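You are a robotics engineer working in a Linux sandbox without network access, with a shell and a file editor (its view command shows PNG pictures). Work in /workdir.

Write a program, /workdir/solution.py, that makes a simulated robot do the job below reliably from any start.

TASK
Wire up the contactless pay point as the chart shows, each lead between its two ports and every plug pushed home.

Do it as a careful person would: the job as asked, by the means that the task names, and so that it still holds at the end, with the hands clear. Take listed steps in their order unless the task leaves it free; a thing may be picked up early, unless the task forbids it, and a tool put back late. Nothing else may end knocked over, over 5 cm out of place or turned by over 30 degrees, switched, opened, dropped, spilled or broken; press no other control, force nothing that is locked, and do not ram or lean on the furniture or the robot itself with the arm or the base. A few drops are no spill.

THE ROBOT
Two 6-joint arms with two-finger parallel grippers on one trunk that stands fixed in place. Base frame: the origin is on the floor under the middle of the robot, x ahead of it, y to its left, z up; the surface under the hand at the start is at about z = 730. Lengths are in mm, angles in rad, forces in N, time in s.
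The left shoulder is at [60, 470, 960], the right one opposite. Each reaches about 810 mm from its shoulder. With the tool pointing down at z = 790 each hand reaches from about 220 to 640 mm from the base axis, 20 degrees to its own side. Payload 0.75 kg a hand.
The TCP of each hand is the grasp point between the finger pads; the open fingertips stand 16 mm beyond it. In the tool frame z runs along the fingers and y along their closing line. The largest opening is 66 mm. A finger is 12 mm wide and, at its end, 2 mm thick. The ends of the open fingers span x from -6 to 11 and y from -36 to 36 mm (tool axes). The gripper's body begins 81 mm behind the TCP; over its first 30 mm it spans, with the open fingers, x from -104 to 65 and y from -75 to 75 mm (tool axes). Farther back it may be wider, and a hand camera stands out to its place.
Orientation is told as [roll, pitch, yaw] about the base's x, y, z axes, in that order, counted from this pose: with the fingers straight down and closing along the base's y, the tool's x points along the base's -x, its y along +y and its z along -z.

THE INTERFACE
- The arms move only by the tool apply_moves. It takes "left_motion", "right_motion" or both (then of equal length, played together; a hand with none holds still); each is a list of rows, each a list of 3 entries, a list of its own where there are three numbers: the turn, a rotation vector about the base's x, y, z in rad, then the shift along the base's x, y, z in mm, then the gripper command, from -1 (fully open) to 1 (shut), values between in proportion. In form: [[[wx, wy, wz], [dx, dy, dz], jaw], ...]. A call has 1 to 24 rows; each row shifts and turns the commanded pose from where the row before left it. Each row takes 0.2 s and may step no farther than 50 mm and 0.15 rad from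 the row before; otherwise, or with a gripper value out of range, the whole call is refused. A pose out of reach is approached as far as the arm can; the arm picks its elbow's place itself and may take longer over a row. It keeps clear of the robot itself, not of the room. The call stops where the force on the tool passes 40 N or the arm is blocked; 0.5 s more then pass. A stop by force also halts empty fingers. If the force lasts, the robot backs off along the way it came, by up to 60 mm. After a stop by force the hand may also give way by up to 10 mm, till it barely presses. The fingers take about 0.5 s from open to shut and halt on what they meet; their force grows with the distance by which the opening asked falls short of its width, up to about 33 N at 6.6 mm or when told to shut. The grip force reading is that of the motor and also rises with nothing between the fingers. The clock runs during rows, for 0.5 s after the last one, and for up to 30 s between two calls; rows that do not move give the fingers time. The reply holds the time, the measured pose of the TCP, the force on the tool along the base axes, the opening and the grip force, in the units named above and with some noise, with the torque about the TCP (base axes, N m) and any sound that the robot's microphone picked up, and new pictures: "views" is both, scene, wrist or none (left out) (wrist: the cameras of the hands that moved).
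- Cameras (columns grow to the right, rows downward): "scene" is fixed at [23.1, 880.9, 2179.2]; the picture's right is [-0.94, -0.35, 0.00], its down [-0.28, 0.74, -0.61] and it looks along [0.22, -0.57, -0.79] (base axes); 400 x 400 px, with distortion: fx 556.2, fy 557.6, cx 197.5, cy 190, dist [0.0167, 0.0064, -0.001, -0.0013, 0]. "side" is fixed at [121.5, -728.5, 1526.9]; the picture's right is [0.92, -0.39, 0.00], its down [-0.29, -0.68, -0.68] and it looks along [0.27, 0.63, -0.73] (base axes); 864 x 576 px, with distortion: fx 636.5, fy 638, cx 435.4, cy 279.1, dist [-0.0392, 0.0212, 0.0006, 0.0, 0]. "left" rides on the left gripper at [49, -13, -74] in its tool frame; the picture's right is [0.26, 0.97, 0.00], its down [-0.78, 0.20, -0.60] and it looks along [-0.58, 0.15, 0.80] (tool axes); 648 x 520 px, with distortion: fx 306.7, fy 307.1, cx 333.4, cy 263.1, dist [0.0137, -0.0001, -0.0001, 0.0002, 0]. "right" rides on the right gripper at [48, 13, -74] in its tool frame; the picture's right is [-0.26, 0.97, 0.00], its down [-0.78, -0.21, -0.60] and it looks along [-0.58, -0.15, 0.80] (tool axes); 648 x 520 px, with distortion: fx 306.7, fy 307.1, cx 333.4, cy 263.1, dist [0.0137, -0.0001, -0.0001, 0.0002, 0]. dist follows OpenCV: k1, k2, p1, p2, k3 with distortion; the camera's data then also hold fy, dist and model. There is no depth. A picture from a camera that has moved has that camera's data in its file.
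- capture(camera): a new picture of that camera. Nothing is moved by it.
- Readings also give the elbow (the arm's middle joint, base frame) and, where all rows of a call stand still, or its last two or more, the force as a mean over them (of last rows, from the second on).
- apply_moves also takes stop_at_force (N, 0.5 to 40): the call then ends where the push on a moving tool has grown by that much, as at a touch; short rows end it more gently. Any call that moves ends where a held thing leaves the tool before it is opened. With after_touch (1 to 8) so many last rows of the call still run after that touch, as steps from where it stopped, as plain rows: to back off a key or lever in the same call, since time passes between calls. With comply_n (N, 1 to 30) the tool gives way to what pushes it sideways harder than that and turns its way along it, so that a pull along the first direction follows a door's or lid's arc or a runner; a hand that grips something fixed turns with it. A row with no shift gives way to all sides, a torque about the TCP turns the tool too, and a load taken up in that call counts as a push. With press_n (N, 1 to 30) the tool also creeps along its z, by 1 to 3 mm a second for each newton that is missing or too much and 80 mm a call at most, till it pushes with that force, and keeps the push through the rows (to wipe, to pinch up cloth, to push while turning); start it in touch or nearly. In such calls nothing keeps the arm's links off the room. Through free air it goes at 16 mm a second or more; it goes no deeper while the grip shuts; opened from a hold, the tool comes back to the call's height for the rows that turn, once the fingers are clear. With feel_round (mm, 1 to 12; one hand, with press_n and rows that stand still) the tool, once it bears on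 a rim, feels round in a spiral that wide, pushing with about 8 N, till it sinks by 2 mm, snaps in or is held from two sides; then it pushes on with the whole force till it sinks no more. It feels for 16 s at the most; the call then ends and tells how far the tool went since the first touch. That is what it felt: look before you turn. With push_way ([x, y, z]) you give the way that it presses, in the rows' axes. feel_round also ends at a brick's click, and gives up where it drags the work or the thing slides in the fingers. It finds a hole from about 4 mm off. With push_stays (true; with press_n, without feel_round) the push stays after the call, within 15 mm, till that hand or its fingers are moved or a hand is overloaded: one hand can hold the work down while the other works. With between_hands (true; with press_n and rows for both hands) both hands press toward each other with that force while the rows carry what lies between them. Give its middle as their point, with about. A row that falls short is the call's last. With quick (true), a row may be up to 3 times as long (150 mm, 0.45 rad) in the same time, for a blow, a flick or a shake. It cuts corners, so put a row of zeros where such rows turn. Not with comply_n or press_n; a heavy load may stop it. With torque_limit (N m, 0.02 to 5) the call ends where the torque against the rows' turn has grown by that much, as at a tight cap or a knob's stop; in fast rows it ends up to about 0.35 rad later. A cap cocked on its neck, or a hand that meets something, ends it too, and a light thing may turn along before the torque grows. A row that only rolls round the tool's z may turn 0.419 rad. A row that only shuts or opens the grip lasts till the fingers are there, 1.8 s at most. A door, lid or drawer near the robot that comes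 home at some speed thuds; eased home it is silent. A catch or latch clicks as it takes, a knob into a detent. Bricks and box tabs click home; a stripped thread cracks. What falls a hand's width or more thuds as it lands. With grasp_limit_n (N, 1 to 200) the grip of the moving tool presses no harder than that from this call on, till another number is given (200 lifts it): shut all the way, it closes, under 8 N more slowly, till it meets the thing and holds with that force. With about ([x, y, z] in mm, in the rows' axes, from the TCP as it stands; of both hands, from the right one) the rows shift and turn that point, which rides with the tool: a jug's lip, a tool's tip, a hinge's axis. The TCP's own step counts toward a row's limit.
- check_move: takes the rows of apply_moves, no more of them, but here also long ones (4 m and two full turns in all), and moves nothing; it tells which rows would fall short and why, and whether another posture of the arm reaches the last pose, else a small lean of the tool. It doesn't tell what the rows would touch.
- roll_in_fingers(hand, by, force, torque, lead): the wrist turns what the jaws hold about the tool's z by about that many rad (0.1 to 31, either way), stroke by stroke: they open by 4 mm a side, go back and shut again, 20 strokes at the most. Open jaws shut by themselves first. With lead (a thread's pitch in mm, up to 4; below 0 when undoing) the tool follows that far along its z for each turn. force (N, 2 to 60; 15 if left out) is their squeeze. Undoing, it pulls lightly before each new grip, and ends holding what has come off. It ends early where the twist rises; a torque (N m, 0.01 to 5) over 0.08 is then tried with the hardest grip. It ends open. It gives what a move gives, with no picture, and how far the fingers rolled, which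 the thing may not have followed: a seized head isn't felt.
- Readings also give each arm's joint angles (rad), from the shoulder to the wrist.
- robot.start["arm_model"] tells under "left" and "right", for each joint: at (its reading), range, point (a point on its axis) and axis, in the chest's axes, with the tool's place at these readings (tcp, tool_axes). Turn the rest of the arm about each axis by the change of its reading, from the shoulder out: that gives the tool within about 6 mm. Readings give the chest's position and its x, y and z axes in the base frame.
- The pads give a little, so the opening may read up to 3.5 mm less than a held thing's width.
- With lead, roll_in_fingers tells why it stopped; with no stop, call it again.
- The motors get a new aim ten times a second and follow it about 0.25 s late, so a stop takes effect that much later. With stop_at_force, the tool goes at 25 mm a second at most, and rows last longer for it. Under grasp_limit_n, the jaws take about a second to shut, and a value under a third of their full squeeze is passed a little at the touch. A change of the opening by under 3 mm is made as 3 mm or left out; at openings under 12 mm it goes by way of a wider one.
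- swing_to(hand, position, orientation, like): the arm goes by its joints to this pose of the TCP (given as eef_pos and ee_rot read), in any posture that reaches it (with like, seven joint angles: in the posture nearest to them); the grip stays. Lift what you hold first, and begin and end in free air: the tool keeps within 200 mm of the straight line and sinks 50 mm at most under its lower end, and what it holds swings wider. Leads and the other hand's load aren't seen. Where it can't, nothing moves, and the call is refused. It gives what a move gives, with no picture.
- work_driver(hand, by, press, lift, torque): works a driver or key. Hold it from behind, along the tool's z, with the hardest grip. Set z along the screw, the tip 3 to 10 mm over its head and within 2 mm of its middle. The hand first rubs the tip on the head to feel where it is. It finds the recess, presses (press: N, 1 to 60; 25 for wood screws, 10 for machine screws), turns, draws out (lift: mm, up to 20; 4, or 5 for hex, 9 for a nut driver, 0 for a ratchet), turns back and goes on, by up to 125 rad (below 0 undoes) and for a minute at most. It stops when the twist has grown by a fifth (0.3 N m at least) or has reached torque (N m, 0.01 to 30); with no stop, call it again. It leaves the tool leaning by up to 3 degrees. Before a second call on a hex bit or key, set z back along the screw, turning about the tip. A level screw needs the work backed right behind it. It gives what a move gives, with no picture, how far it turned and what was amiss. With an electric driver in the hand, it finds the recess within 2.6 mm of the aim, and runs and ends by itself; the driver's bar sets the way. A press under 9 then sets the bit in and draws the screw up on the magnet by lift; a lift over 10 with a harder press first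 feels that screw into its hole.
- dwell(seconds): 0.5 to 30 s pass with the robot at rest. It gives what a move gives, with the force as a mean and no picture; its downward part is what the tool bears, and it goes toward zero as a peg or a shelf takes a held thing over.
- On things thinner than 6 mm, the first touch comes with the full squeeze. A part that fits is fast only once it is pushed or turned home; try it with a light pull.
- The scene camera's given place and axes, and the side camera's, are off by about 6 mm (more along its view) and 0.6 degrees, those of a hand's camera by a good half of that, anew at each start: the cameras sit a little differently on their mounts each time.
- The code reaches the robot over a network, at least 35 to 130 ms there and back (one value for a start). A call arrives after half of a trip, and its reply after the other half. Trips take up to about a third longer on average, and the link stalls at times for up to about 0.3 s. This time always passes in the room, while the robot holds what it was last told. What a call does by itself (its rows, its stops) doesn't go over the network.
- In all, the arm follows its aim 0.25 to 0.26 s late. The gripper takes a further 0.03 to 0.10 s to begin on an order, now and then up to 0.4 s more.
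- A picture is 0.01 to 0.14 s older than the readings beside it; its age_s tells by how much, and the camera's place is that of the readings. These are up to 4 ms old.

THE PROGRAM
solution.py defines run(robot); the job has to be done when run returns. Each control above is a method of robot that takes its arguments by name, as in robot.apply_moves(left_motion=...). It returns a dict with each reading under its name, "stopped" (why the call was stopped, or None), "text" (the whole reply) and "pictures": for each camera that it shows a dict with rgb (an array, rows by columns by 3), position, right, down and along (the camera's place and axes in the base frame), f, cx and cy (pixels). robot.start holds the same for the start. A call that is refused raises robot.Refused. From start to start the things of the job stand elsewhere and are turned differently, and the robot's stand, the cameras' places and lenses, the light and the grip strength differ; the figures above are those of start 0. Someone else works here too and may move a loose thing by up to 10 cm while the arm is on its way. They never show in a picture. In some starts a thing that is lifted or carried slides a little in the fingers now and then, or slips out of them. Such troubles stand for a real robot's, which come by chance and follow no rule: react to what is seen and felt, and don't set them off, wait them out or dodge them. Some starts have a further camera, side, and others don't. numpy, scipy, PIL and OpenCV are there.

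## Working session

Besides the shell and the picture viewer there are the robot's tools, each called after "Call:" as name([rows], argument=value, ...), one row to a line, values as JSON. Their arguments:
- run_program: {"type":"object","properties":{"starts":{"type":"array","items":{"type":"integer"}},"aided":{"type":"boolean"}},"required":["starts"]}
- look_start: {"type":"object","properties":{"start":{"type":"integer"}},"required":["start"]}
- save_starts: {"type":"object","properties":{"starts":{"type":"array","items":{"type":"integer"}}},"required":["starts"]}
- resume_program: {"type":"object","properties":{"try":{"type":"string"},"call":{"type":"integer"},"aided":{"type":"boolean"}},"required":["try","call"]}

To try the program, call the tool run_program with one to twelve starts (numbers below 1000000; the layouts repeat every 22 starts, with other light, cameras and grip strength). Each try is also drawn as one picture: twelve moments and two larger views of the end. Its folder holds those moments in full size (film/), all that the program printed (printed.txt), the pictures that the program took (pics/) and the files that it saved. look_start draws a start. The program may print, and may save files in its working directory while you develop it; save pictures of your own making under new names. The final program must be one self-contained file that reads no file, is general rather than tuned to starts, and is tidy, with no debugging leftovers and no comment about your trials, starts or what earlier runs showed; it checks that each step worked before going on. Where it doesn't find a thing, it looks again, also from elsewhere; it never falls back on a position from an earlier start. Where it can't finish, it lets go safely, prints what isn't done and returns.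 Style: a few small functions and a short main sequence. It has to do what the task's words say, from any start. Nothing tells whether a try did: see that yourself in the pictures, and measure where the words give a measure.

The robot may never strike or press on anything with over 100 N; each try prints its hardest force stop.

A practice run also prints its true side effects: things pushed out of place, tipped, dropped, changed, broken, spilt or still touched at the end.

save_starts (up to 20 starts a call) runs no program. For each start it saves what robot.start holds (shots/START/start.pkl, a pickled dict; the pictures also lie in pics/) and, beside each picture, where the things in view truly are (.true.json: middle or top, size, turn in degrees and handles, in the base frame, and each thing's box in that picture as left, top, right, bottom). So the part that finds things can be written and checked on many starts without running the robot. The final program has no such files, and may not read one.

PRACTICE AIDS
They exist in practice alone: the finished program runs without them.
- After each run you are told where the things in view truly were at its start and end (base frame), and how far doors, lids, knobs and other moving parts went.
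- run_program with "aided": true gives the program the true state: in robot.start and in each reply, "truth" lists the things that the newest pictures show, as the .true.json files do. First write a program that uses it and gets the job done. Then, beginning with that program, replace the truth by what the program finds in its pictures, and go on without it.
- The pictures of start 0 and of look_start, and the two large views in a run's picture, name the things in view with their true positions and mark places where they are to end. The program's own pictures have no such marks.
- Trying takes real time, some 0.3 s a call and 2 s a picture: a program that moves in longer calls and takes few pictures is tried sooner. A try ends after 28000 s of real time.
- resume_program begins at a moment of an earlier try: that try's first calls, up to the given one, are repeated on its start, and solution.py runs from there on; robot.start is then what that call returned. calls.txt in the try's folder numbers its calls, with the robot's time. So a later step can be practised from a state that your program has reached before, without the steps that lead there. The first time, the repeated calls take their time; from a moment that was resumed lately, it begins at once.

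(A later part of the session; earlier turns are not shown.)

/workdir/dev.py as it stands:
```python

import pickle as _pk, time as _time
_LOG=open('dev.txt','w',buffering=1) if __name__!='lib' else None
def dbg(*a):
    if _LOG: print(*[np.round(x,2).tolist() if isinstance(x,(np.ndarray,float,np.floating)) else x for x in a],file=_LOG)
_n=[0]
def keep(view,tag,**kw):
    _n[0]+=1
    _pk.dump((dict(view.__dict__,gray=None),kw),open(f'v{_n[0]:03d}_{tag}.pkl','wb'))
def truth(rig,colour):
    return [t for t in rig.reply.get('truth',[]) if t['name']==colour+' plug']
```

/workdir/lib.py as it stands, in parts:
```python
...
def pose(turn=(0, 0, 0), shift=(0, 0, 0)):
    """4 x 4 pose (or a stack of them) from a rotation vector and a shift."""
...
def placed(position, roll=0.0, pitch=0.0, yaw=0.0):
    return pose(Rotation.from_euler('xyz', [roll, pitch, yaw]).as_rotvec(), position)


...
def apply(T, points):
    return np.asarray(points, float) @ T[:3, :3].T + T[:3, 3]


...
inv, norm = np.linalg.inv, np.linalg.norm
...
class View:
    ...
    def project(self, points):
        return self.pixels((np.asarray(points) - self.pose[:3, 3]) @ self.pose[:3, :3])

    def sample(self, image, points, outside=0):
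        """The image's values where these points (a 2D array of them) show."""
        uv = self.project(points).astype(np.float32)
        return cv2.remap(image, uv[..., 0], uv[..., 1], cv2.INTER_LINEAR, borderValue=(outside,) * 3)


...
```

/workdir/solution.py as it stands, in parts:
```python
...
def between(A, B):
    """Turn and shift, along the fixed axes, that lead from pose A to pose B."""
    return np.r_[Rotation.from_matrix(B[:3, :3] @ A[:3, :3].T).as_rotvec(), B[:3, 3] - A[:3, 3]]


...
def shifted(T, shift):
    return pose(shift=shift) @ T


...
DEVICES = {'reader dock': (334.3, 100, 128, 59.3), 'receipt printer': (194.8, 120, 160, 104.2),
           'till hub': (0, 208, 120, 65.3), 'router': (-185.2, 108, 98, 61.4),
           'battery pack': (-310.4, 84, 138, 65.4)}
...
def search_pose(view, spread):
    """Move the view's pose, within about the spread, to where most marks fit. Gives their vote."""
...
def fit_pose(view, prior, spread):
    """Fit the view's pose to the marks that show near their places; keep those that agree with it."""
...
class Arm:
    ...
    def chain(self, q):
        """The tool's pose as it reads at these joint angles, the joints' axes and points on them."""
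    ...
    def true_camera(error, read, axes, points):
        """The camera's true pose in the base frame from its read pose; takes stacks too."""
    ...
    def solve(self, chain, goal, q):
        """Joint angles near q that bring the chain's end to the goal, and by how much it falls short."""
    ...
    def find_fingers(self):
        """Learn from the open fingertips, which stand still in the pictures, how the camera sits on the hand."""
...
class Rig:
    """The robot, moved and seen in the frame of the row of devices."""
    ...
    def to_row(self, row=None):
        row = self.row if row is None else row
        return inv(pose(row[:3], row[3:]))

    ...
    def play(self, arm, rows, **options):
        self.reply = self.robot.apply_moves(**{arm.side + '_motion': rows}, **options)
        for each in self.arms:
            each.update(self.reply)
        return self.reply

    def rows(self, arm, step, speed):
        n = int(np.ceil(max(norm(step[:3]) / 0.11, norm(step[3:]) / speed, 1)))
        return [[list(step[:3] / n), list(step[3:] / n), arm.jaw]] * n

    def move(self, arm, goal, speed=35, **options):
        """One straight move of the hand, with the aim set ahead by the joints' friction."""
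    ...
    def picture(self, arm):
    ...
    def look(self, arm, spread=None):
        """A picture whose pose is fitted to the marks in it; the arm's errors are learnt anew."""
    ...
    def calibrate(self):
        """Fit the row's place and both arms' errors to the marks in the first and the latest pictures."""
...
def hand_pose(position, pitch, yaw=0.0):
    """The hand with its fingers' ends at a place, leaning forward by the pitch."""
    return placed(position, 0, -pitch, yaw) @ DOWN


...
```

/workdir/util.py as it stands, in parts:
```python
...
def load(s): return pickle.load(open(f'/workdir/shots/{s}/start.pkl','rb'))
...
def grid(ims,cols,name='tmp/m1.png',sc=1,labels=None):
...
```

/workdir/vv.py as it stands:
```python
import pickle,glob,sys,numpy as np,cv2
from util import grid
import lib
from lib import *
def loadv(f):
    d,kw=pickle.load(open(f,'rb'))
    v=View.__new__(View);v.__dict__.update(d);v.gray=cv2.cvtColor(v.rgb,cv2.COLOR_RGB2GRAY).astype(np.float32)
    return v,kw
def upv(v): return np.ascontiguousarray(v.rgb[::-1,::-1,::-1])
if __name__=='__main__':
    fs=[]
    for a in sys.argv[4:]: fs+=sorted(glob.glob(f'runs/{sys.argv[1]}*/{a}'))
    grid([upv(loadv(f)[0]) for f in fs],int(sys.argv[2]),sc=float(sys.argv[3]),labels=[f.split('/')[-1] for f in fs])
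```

View /workdir/tmp/m1.png

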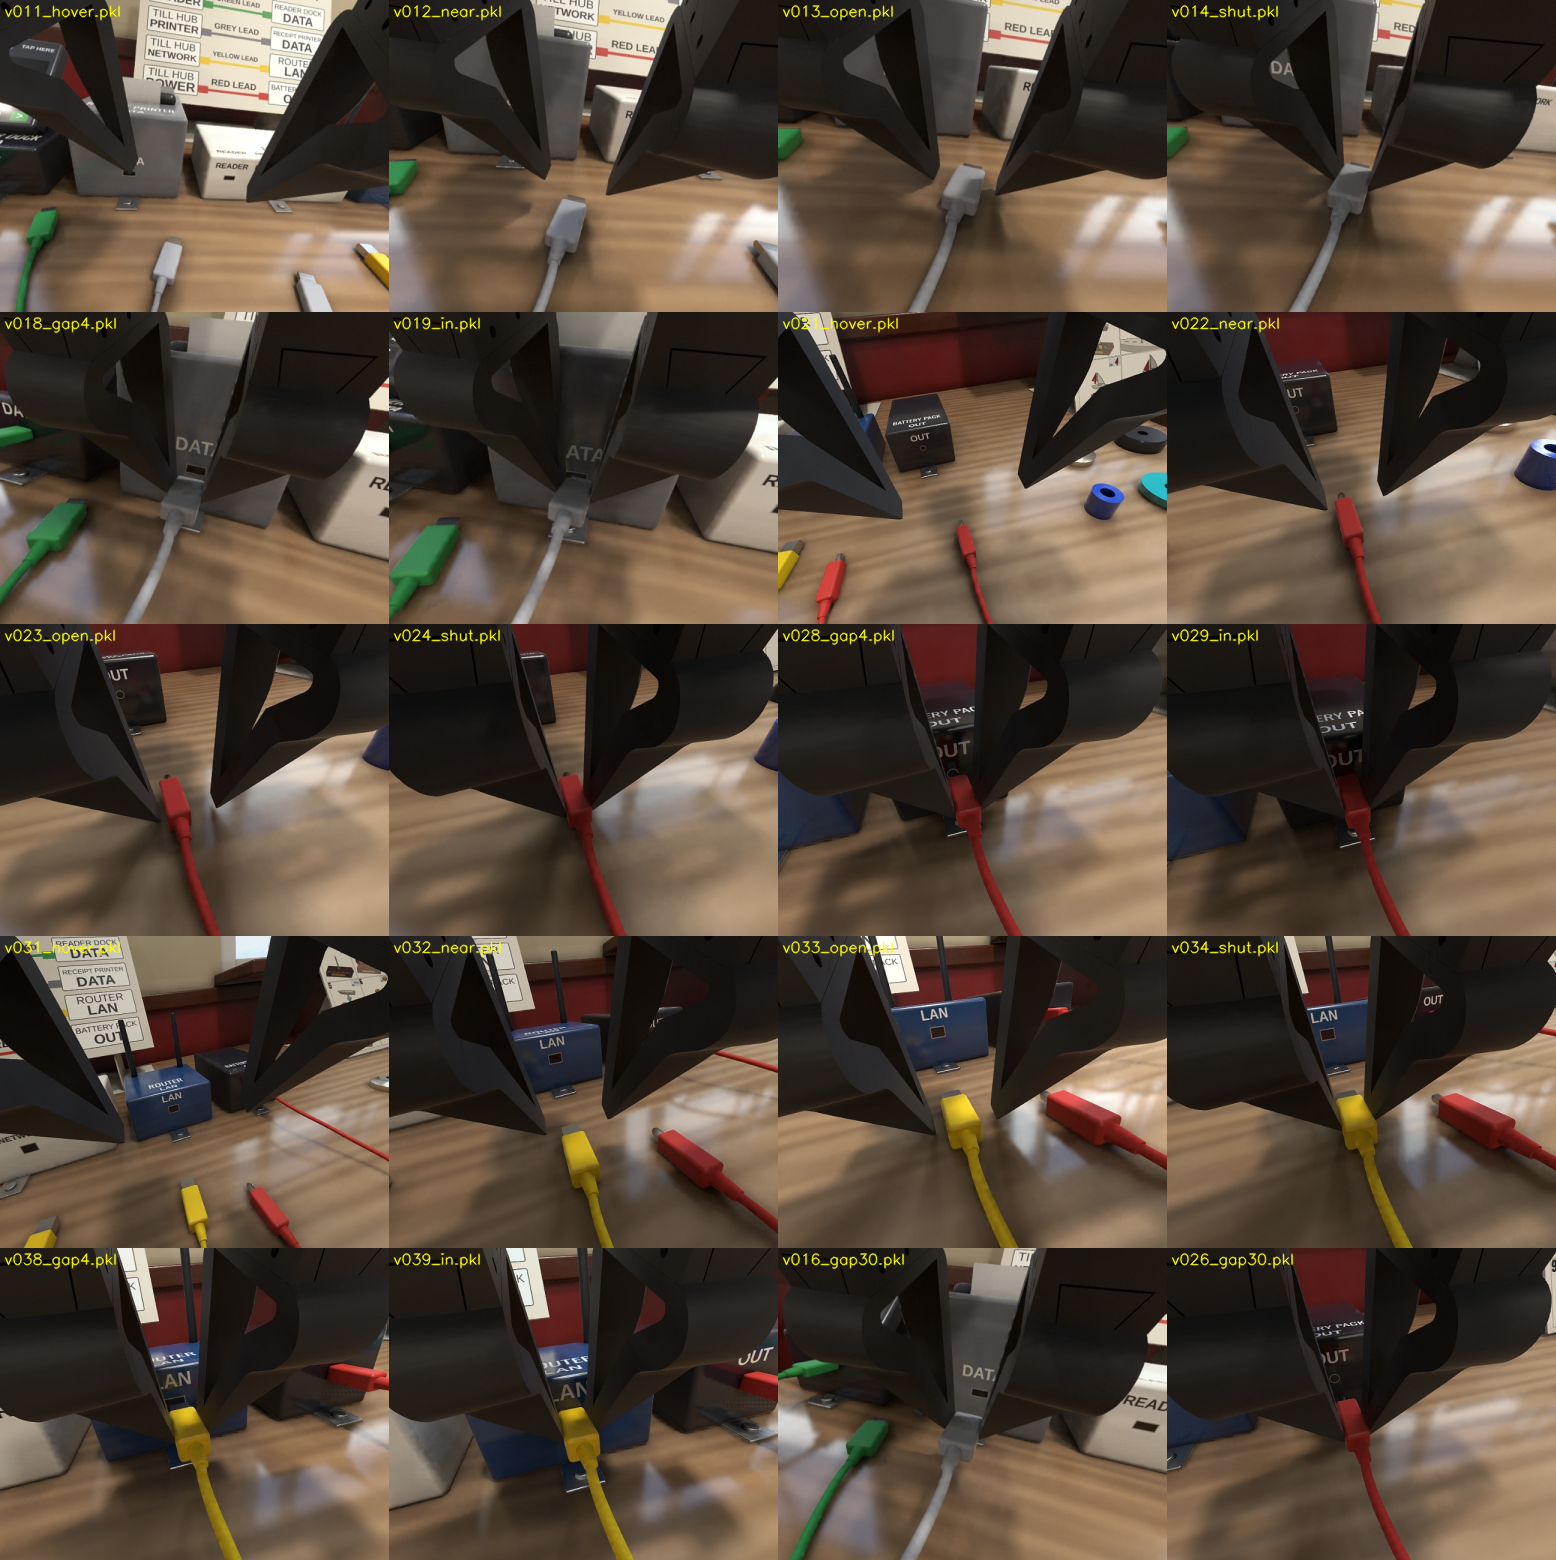

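```bash
cd /workdir; cat > t6.py <<'E'
from vv import *
def crop(n,cx,cy,w=65,h=65):
    v,kw=loadv(glob.glob(f'runs/007*/v{n:03d}*')[0]);im=upv(v)
    im=im[cy-h:cy+h,cx-w:cx+w].astype(float);im=255*(im/max(np.percentile(im,99.5),60)).clip(0,1)**0.7
    return im.astype(np.uint8)
grid([crop(17,305,300),crop(18,305,300),crop(19,305,300),crop(14,305,310),crop(9,305,300),crop(29,320,300),crop(39,320,300),crop(38,320,300),crop(9,520,455),crop(33,500,310),crop(31,70,455),crop(21,90,455)],4,sc=3)
E
python t6.py
```

```text
(no output)
```

View /workdir/tmp/m1.png

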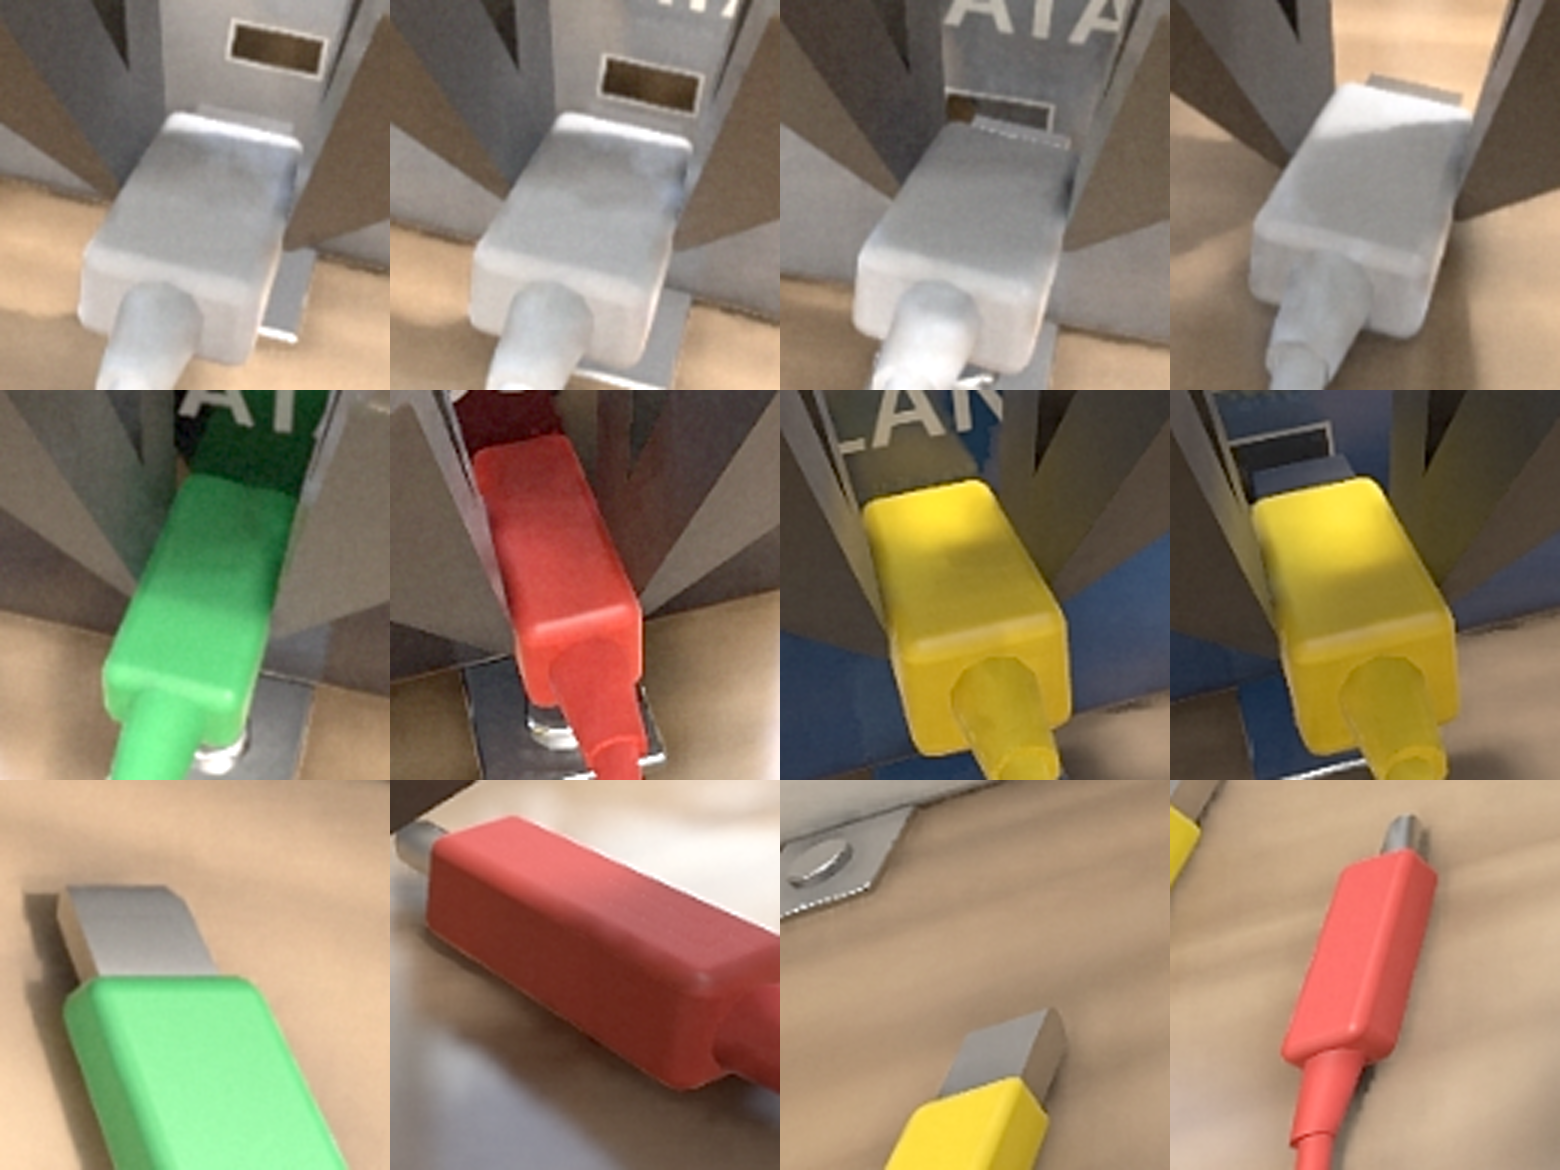

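```bash
cd /workdir; cat > exp2.py <<'E'
def run(robot):
    rig=Rig(robot);log=[]
    for arm,y,pitch in ((rig.arms[0],120,.5),(rig.arms[1],-330,.3)):
        aim=arm.read.copy()
        def go(q,tag,extra=0):
            nonlocal aim
            T=arm.chain(q)[0];rows=rig.rows(arm,between(aim,T),35);aim=T
            r=rig.play(arm,rows+[[[0,0,0],[0,0,0],-1]]*extra)
            log.append(dict(side=arm.side,tag=tag,cmd=q.copy(),q=arm.q.copy(),f=r[arm.side+'_ft_force'],t=r[arm.side+'_ft_torque'],mf=r.get(arm.side+'_mean force'),stopped=r['stopped'],chain=arm.chain(arm.q)))
        q0=arm.solve(arm.chain,hand_pose([430,y,850],pitch),arm.q)[0]
        go(q0,'big')
        q=q0.copy()
        for d,n in((1,20),(-1,25),(1,25)):
            for i in range(n):
                q=q+d*.0015;go(q,'ramp')
        for i in range(3): go(q,'wait',4)
        for d,n in((-1,8),(1,8)):
            for i in range(n):
                q=q+d*.006;go(q,'ramp6')
        for d in(-1,1,-1,1):
            q=q+d*.06;go(q,'ramp60')
        go(arm.solve(arm.chain,hand_pose([340,arm.sign*330,960],.15),arm.q)[0],'big')
    _pk.dump(log,open('log.pkl','wb'))
E
cat src/*.py dev.py exp2.py > solution.py
```

```text
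(no output)
```

Call:
run_program(starts=[4,5])

```text
start 4: the program ran to its end; ended at 158 s after 190 calls; force stops 0; side effects: none; picture: runs/008_start4/film.png
truly, at the start (base frame, mm): green lead middle [266.0, 55.0, 732.0]; green plug middle [352.0, 153.0, 734.0], turned -68.0 degrees; green plug middle [395.0, 45.0, 735.0], turned -68.0 degrees; grey lead middle [306.0, 8.0, 734.0]; grey plug middle [405.0, 93.0, 735.0], turned -76.0 degrees; grey plug middle [433.0, -19.0, 735.0], turned -75.0 degrees; yellow lead middle [299.0, -138.0, 733.0]; yellow plug middle [429.0, -120.0, 736.0], turned -108.0 degrees; yellow plug middle [394.0, -230.0, 736.0], turned -108.0 degrees; red lead middle [276.0, -265.0, 734.0]; red plug middle [370.0, -178.0, 736.0], turned -76.0 degrees; red plug middle [411.0, -301.0, 736.0], turned -83.0 degrees; column middle [405.0, -585.0, 743.0], turned -90.0 degrees
truly, at the end (base frame, mm): green lead middle [266.0, 55.0, 732.0]; green plug middle [352.0, 153.0, 734.0], turned -68.0 degrees; green plug middle [395.0, 45.0, 735.0], turned -68.0 degrees; grey lead middle [306.0, 8.0, 734.0]; grey plug middle [405.0, 93.0, 735.0], turned -76.0 degrees; grey plug middle [433.0, -19.0, 735.0], turned -75.0 degrees; yellow lead middle [299.0, -138.0, 733.0]; yellow plug middle [429.0, -120.0, 736.0], turned -108.0 degrees; yellow plug middle [394.0, -230.0, 736.0], turned -108.0 degrees; red lead middle [276.0, -265.0, 734.0]; red plug middle [370.0, -178.0, 736.0], turned -76.0 degrees; red plug middle [411.0, -301.0, 736.0], turned -83.0 degrees; column middle [405.0, -585.0, 743.0], turned -90.0 degrees; bell foot middle [490.0, -625.0, 738.0], turned -90.0 degrees; sea disc middle [400.0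, -665.0, 736.0], turned -90.0 degrees

start 5: the program ran to its end; ended at 174 s after 190 calls; force stops 0; side effects: none; picture: runs/008_start5/film.png
truly, at the start (base frame, mm): green lead middle [290.0, 242.0, 732.0]; green plug middle [344.0, 360.0, 734.0], turned -52.0 degrees; green plug middle [417.0, 269.0, 735.0], turned -51.0 degrees; grey lead middle [265.0, 98.0, 732.0]; grey plug middle [387.0, 156.0, 735.0], turned -89.0 degrees; grey plug middle [377.0, 42.0, 735.0], turned -93.0 degrees; yellow lead middle [269.0, -46.0, 733.0]; yellow plug middle [396.0, -8.0, 736.0], turned -99.0 degrees; yellow plug middle [377.0, -122.0, 736.0], turned -99.0 degrees; red lead middle [263.0, -341.0, 733.0]; red plug middle [354.0, -247.0, 736.0], turned -70.0 degrees; red plug middle [393.0, -356.0, 736.0], turned -70.0 degrees
truly, at the end (base frame, mm): green lead middle [290.0, 242.0, 732.0]; green plug middle [344.0, 360.0, 734.0], turned -52.0 degrees; green plug middle [417.0, 269.0, 735.0], turned -51.0 degrees; grey lead middle [265.0, 98.0, 732.0]; grey plug middle [387.0, 156.0, 735.0], turned -89.0 degrees; grey plug middle [377.0, 42.0, 735.0], turned -93.0 degrees; yellow lead middle [269.0, -46.0, 733.0]; yellow plug middle [396.0, -8.0, 736.0], turned -99.0 degrees; yellow plug middle [377.0, -122.0, 736.0], turned -99.0 degrees; red lead middle [263.0, -341.0, 733.0]; red plug middle [354.0, -247.0, 736.0], turned -70.0 degrees; red plug middle [393.0, -356.0, 736.0], turned -70.0 degrees; column middle [355.0, -485.0, 743.0], turned -90.0 degrees; bell foot middle [440.0, -525.0, 738.0], turned -90.0 degrees; sea disc middle [350.0, -565.0, 736.0], turned -90.0 degrees; boat hull middle [260.0, -622.0, 743.0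], turned -90.0 degrees
```

```bash
cd /workdir; cat >> util.py <<'E'

def plot(series,w=380,h=260,title=''):
    im=np.full((h,w,3),255,np.uint8)
    X=np.concatenate([np.asarray(s[0],float) for s in series]);Y=np.concatenate([np.asarray(s[1],float) for s in series])
    x0,x1,y0,y1=X.min(),X.max()+1e-9,Y.min(),Y.max()+1e-9
    f=lambda x,y:(int(45+(x-x0)/(x1-x0)*(w-55)),int(h-20-(y-y0)/(y1-y0)*(h-40)))
    for t in np.linspace(y0,y1,5): cv2.line(im,f(x0,t),f(x1,t),(225,225,225));cv2.putText(im,f'{t:.3g}',(0,f(x0,t)[1]+4),0,.38,(0,0,0))
    for t in np.linspace(x0,x1,5): cv2.line(im,f(t,y0),f(t,y1),(225,225,225));cv2.putText(im,f'{t:.3g}',(f(t,y0)[0]-14,h-4),0,.38,(0,0,0))
    cols=[(200,0,0),(0,0,220),(0,150,0),(0,150,200),(150,0,150),(0,0,0)]
    for i,s in enumerate(series):
        p=[f(x,y) for x,y in zip(s[0],s[1])]
        for a in p: cv2.circle(im,a,2,cols[i%6],-1)
        if len(s)<3:
            for a,b in zip(p,p[1:]): cv2.line(im,a,b,cols[i%6])
    cv2.putText(im,title,(50,12),0,.45,(0,0,0));return im
E
cat > t7.py <<'E'
from util import *
ims=[]
for s in(4,5):
  L=pickle.load(open(f'runs/008_start{s}/log.pkl','rb'))
  for side in('left','right'):
    l=[e for e in L if e['side']==side][:-1]
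    cmd=np.array([e['cmd'] for e in l]);q=np.array([e['q'] for e in l])
    tau=[]
    for e in l:
        T,ax,pt=e['chain'];tau.append(np.cross(ax,T[:3,3]-pt)@e['f']/1000+ax@e['t'])
    tau=np.array(tau)
    print(s,side,[e['stopped'] for e in l if e['stopped']][:2],np.round([np.polyfit((cmd-q)[:,j],tau[:,j],1) for j in range(6)],2).tolist())
    for j in range(6): ims.append(plot([(np.arange(len(l)),1000*(cmd-q)[:,j])],260,200,f'{s} {side} j{j+1} lag'))
grid(ims,6)
E
python t7.py
```

```text
4 left [] [[-23.93, 0.11], [-106.38, 1.62], [-160.64, -4.45], [-26.77, -0.02], [-51.62, 0.6], [-0.47, 0.01]]
4 right [] [[-3.61, -0.02], [-111.68, 1.21], [-161.7, -2.34], [-12.26, 0.1], [-58.38, 0.19], [-1.43, 0.0]]
5 left [] [[-3.69, 0.01], [-106.19, 0.4], [-145.1, -2.67], [-26.78, 0.15], [-30.72, 0.19], [-2.0, -0.0]]
5 right [] [[-9.03, 0.02], [-104.75, 1.27], [-178.08, -2.0], [-7.61, -0.21], [-47.69, -0.02], [-1.78, 0.06]]
```

View /workdir/tmp/m1.png

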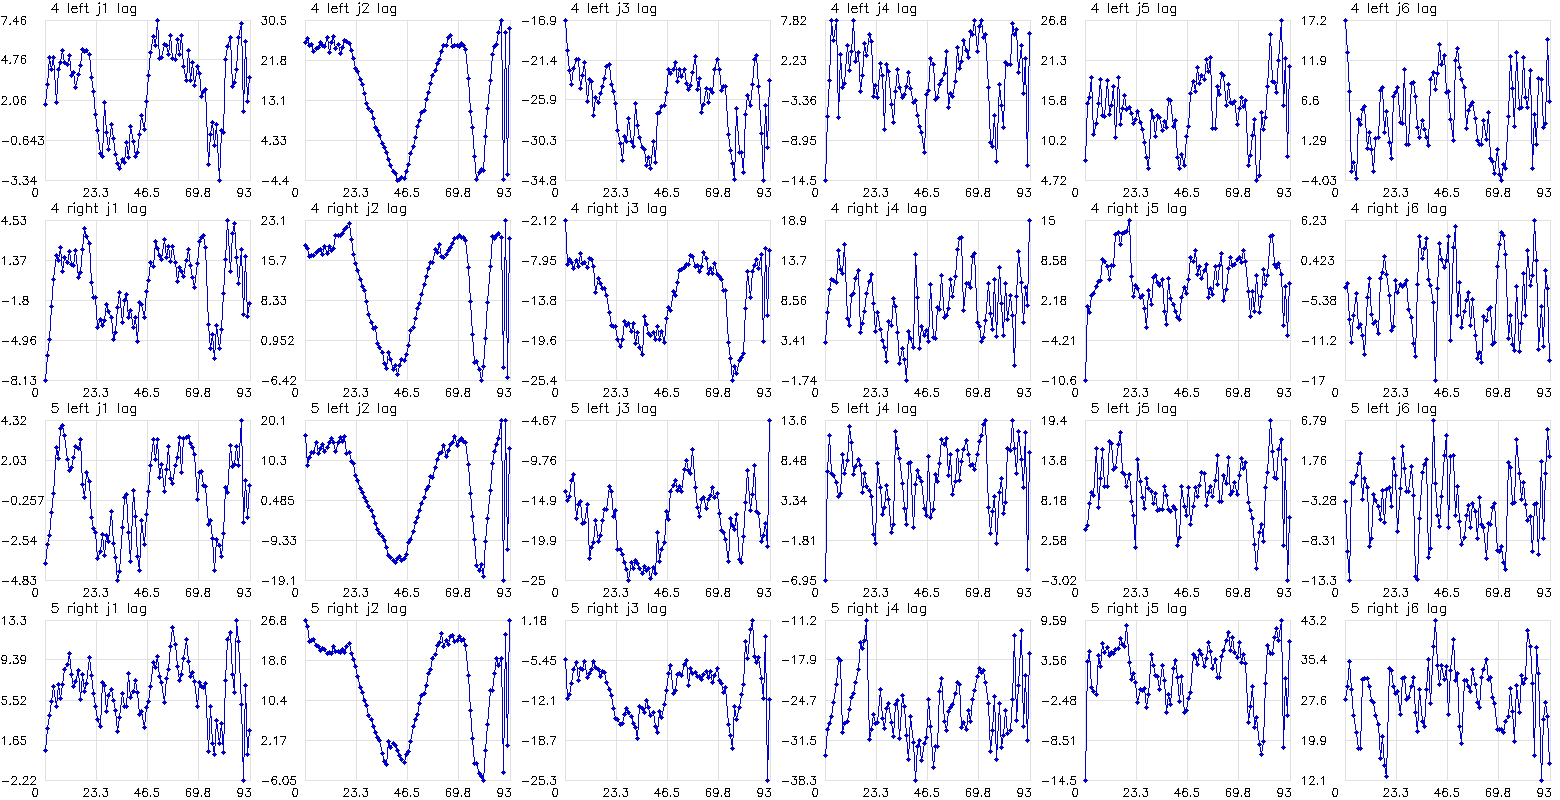

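```bash
cd /workdir; cat > t7.py <<'E'
from util import *
ims=[]
np.set_printoptions(linewidth=200,suppress=True)
for s in(4,5):
  L=pickle.load(open(f'runs/008_start{s}/log.pkl','rb'))
  for side in('left','right'):
    l=[e for e in L if e['side']==side][:74]
    cmd=np.array([e['cmd'] for e in l]);q=np.array([e['q'] for e in l])
    print(np.round(1000*np.diff(q[68:74],axis=0),1).tolist())
    P=np.array([e['chain'][0][:3,3] for e in l]);print(np.round(np.diff(P[68:74],axis=0),1).tolist())
    for j in range(6): ims.append(plot([(np.arange(len(l)),1000*(q-q[0])[:,j])],260,200,f'{s} {side} j{j+1} q'))
grid(ims,6)
E
python t7.py
```

```text
[[0.3, 1.4, 0.4, 5.8, 4.8, -1.8], [1.9, 1.8, 2.6, -2.0, -0.7, 4.8], [1.5, -0.8, 2.3, -0.8, -1.5, 0.7], [-0.3, 0.5, -0.4, 2.4, 1.2, -2.1], [-0.2, 1.0, -0.1, -0.5, -0.8, 0.5]]
[[-1.2, 0.9, -1.2], [-1.1, 0.2, -1.5], [-0.8, -0.2, -0.2], [-0.2, 0.2, -0.3], [0.1, 0.0, -0.4]]
[[-0.4, 1.3, 3.2, 10.4, 0.7, -9.6], [-0.3, 1.1, 1.7, 2.0, 1.1, -1.7], [-0.3, 0.4, 0.4, 1.9, 0.8, -1.8], [-0.2, 0.1, 1.7, -0.5, -1.8, 0.5], [0.9, 0.5, -0.0, -2.3, 1.7, 2.8]]
[[-2.0, 0.1, -1.5], [-1.0, -0.4, -0.9], [-0.4, -0.1, -0.3], [-0.3, -0.2, -0.4], [-0.3, -0.1, -0.2]]
[[4.1, 3.7, 1.0, -0.4, 3.2, 7.4], [-0.0, 0.2, 4.1, -0.3, -1.2, 1.7], [-0.1, -0.5, 2.2, -0.8, -2.3, -0.7], [0.8, 0.8, 0.3, -1.3, 1.4, 2.1], [0.0, 0.2, 0.8, -0.6, -0.9, 0.9]]
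[[-2.0, -0.1, -2.1], [-0.8, 1.0, -1.2], [-0.2, 0.2, -0.3], [-0.3, 0.2, -0.4], [-0.1, 0.1, -0.3]]
[[3.8, 1.2, 0.2, -0.8, 2.3, 6.5], [-0.7, 0.7, 3.5, 0.1, -0.9, 1.6], [0.4, 0.9, 0.6, 0.6, 3.0, -0.0], [0.1, -0.3, 1.4, -0.3, -1.1, 0.5], [-0.4, 1.2, -0.8, 2.0, 1.3, -2.0]]
[[-1.1, 0.9, -0.6], [-1.1, -0.8, -1.1], [-0.9, -0.3, -0.6], [-0.3, -0.1, -0.2], [-0.1, 0.0, -0.3]]
```

View /workdir/tmp/m1.png

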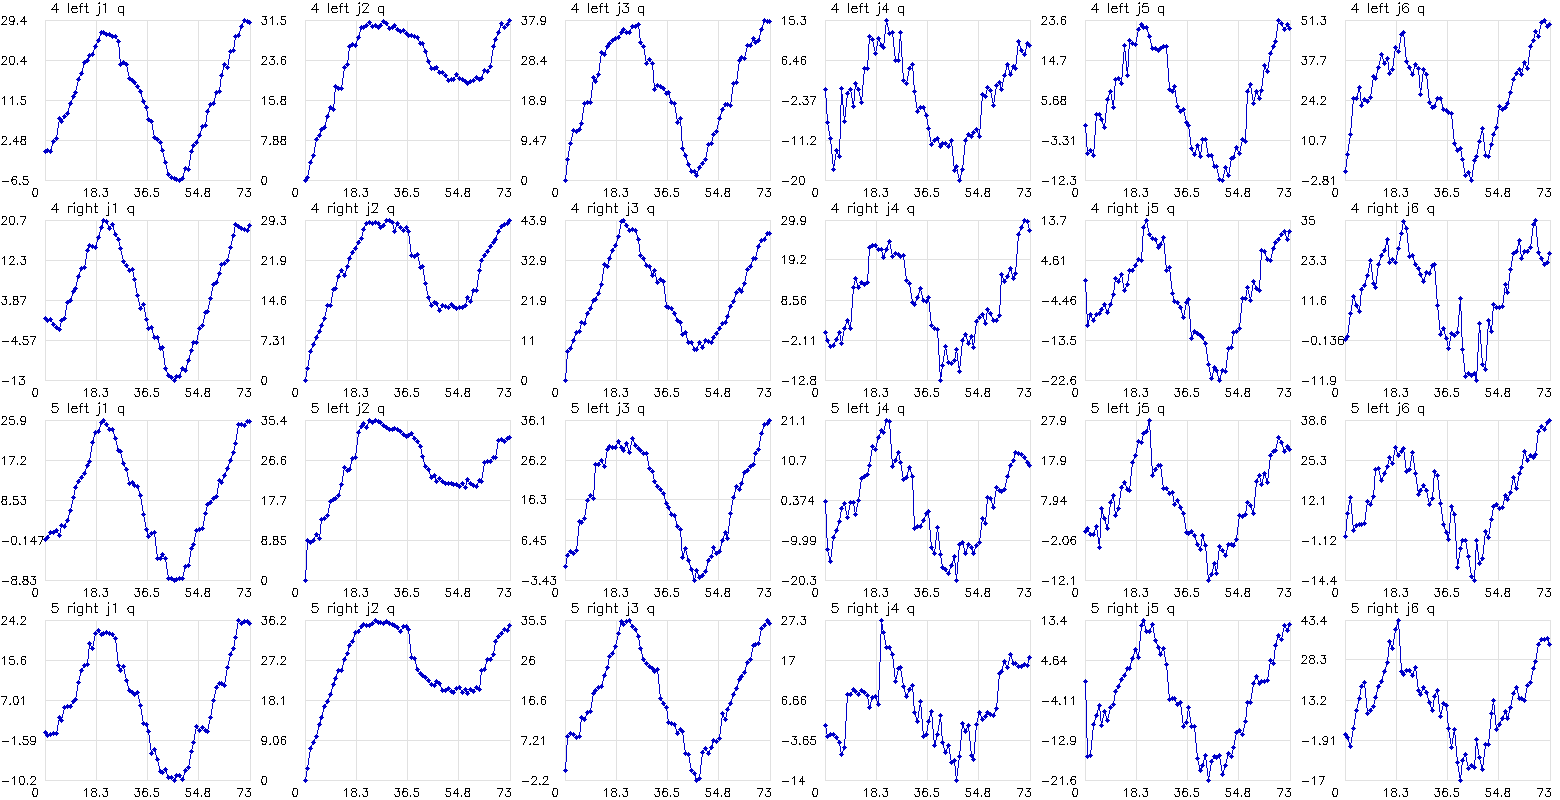

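```bash
cd /workdir; cat > t8.py <<'E'
from vv import *
from scipy.optimize import minimize
def edges(size,cam,n=14,r=1.2):
    """silhouette sample points and normals in the plug frame"""
    L,W,H=size;half=np.array([L,W,H])/2-r;mid=np.array([-L/2,0,0]);P=[];N=[]
    for a in range(3):
        b,c=(a+1)%3,(a+2)%3
        for sb in(1,-1):
            for sc in(1,-1):
                p=np.zeros((n,3));p[:,a]=np.linspace(-.9,.9,n)*half[a];p[:,b]=sb*half[b];p[:,c]=sc*half[c];p+=mid
                d=cam-p[0]
                if (d[b]*sb>0)!=(d[c]*sc>0):
                    m=np.zeros(3);m[b]=sb*abs(d[c]);m[c]=sc*abs(d[b]);m/=norm(m)
                    P.append(p+r*m);N.append(np.tile(m,(n,1)))
    return np.concatenate(P),np.concatenate(N)
def like(v,col):
    r,g,b=cv2.GaussianBlur(v.rgb.astype(np.float32),(0,0),.7).transpose(2,0,1)
    return dict(green=g-np.maximum(r,b),red=r-1.5*g,yellow=g-1.4*b,grey=b-.5*r)[col]
def score(v,im,T,size):
    cam=apply(inv(T),v.pose[:3,3]);P,N=edges(size,cam);e=norm(cam)/307*1.0
    a=v.sample(im,apply(T,P-e*N)[None]);b=v.sample(im,apply(T,P+e*N)[None])
    return np.mean(np.clip(a-b,0,None))
def V(n): return loadv(glob.glob(f'runs/007*/v{n:03d}*')[0])
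def draw(v,T,size,tip,sc=5,w=60):
    c=v.project(apply(T,[-size[0]/2,0,0])).astype(int);im=np.pad(v.rgb[:,:,::-1],((w,w),(w,w),(0,0)))[c[1]:c[1]+2*w,c[0]:c[0]+2*w]
    im=cv2.resize(im,None,fx=sc,fy=sc,interpolation=cv2.INTER_CUBIC)
    P,N=edges(size,apply(inv(T),v.pose[:3,3]))
    f=lambda p:tuple(np.round((v.project(apply(T,p))-c+w+.5)*sc-.5).astype(int))
    for p in P: cv2.circle(im,f(p),1,(255,0,255),-1)
    if tip:
        for x in(6,8,10,12,14): cv2.line(im,f([x,-tip[0]/2,tip[1]/2]),f([x,tip[0]/2,tip[1]/2]),(255,255,0) if x!=10 else (0,0,255),1,cv2.LINE_AA)
        for x in(8,10,12,14): cv2.line(im,f([-size[0]-x,-4,0]),f([-size[0]-x,4,0]),(255,255,0) if x!=10 else (0,0,255),1,cv2.LINE_AA)
    return im[::-1,::-1]
if __name__=='__main__':
  ims=[]
  for col,ns,W,H,tip,c0,yaw0 in(('green',(1,2,3),14,9,(8.3,2.6),None,None),('grey',(11,12,13),17,10,(12,4.5),None,None),('red',(21,22,23),12,12,(2,5),None,None),('yellow',(31,32,33),15,13,(12,8),None,None)):
    vs=[V(n)[0] for n in ns];kw=V(ns[0])[1];L=[like(v,col) for v in vs]
    for v,im in zip(vs,L):
        rng=np.random.default_rng(0)
        mk=lambda x:placed([x[0],x[1],H/2],0,0,x[2]/20)
        x0=np.r_[kw['c'][:2]+14*np.array([np.cos(kw['yaw']),np.sin(kw['yaw'])]),kw['yaw']*20,27]
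        best=max((x0+rng.normal(size=4)*[3,3,.5,1] for _ in range(600)),key=lambda x:score(v,im,mk(x),(x[3],W,H)))
        r=minimize(lambda x:-score(v,im,mk(x),(x[3],W,H)),best,method='Nelder-Mead',options=dict(initial_simplex=best+np.r_[np.zeros((1,4)),np.eye(4)*.7]))
        print(col,np.round(r.x-x0*[1,1,1,0],2),round(r.fun,1));ims.append(draw(v,mk(r.x),(r.x[3],W,H),tip,4,49))
  grid([ims[i] for i in(0,3,6,9,1,4,7,10,2,5,8,11)],4)
E
python t8.py
```

```text
green [-6.58  0.41  0.12 28.62] -40.6
green [-5.69  0.05  0.4  28.78] -31.6
green [-3.96  1.    0.33 29.69] -22.9
grey [-6.970e+00  1.010e+00 -1.000e-02  2.467e+01] -42.5
grey [-6.62  1.5   0.39 25.79] -17.6
grey [-5.46  0.8   0.62 26.53] -12.5
red [ 2.38  3.56 -0.19 27.4 ] -48.0
red [ 3.55  4.32 -0.26 27.81] -39.5
red [ 1.79  5.24 -0.13 27.36] -36.2
yellow [-3.46  2.15  0.15 28.64] -57.3
yellow [-4.69  2.75 -0.29 28.27] -40.4
yellow [-4.24  2.86 -0.29 28.18] -40.6
```

View /workdir/tmp/m1.png

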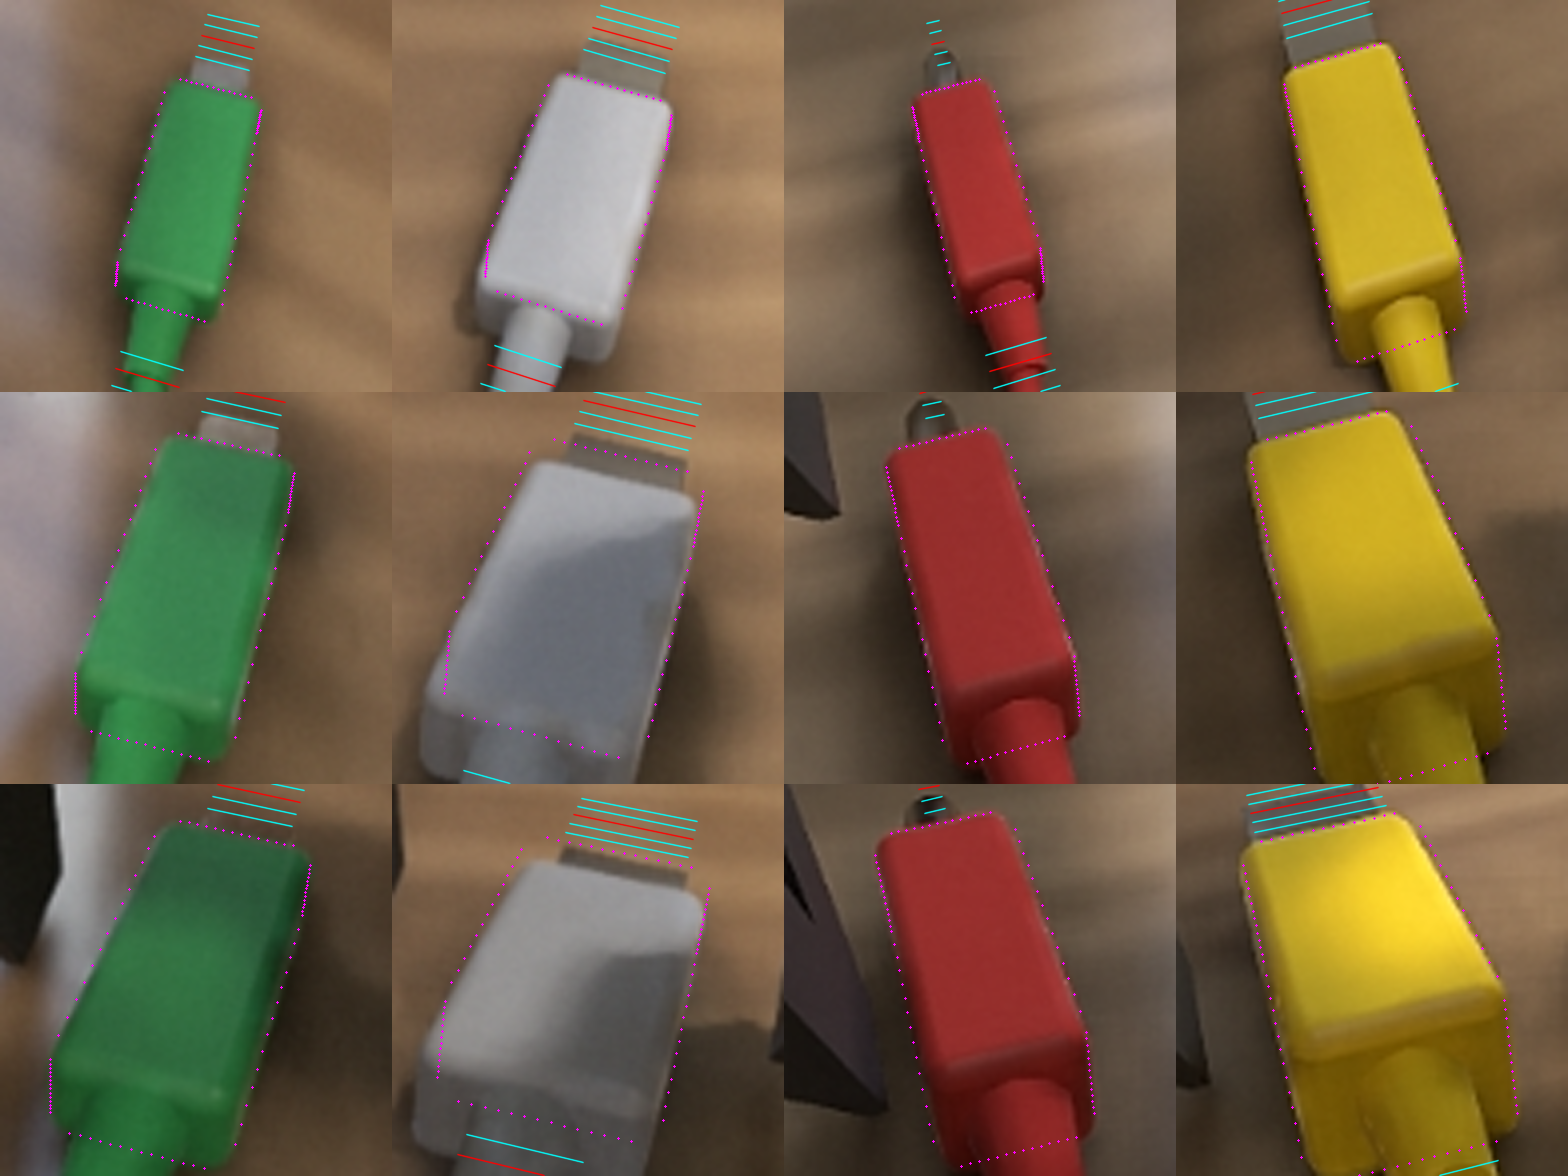

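```bash
cd /workdir; df -h . | tail -1; du -sh runs/007_start3; ls runs/007_start3/pics | head -8; cat > src/e_survey.py <<'E'

# ---------------------------------------------------------------- finding the row and calibrating

def find_row(rig, arm):
    """Try places of the row in a picture from this arm, and take the one at which most marks fit."""
    view, spread = rig.picture(arm), np.array([0.04, 0.04, 0.04, 25, 35, 10])
    guess, best = view.pose, (0, None)
    for shift in [(x, y, 0) for x in (-35, 35) for y in (-150, -50, 50, 150)]:
        view.pose = shifted(guess, shift)
        vote = search_pose(view, spread)
        best = max(best, (vote, view.pose), key=lambda b: b[0])
    if best[0] < 3:
        return False
    view.pose = best[1]
    fit_pose(view, best[1], spread)
    if len(view.points) < 8:
        return False
    rig.row[3:5] -= (view.pose - guess)[:2, 3]
    arm.views.append(view)
    rig.calibrate()
    return True


def rest_pose(rig, arm):
    return rig.to_row() @ hand_pose([340, arm.sign * 330, 960], 0.15)


def survey(rig):
    """Find the row, then look at it from several sides with each hand to learn the arms' errors."""
    wide = np.repeat([0.04, 12], 3)
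    for arm in rig.arms:
        rig.move(arm, rest_pose(rig, arm))
    for arm in rig.arms[::-1]:
        s = arm.sign
        for x, y, z in ((380, 110, 920), (340, 170, 900), (410, 60, 930)):
            rig.move(arm, rig.to_row() @ hand_pose([x, s * y, z], 0.6))
            if len(rig.look(arm, wide).points) >= 6 if rig.arms[1].views else find_row(rig, arm):
                break
        else:
            raise Stuck('the devices were not found')
        middle = -rig.row[4]
        near, far = sorted((y for y, *_ in DEVICES.values() if y * s > 0), key=abs)
        for place, pitch, yaw in (([-150, middle + s * 70, 110], 0.6, 0), ([-100, s * 60 + middle / 2, 75], 0.4, -s * 0.35),
                                  ([-75, near, 60], 0.4, 0), ([-70, far, 55], 0.25, 0),
                                  ([-140, far, 120], 0.25, -s * 0.45)):
            rig.move(arm, hand_pose(place, pitch, yaw))
            rig.look(arm, wide)
        for y in (330, 190, 50):
            rig.move(arm, hand_pose([-185, middle + s * y, 180], 0.0))
            rig.look(arm, wide / 3)
        arm.find_fingers()
        rig.move(arm, rest_pose(rig, arm))
    rig.calibrate()


class Stuck(Exception):
    """A step cannot be finished."""


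E
cat > exp.py <<'E'
def run(robot):
    rig=Rig(robot)
    t=_time.time();survey(rig);dbg('row',rig.row,_time.time()-t)
    for a in rig.arms:
        dbg(a.side,[len(v.points) for v in a.views],a.mount_shift,np.degrees(a.error[:3]),a.error[3:6],np.degrees(a.error[6:]))
        for v in a.views:
            v.pose=rig.to_row()@a.true_camera(a.error,v.read,*v.joints);keep(v,a.side,row=rig.row,truth=robot.start['truth'],to_hand=a.to_hand,error=a.error)
        dbg([round(float(np.sqrt(np.mean((v.project(v.points)-v.spots)**2))),2) for v in a.views if len(v.points)])
E
cat src/*.py dev.py exp.py > solution.py
```

```text
/dev/vda        252G  2.0G   80G   3% /
64M	runs/007_start3
000_left.json
000_left.png
000_right.json
000_right.png
000_scene.json
000_scene.png
000_side.json
000_side.png
```

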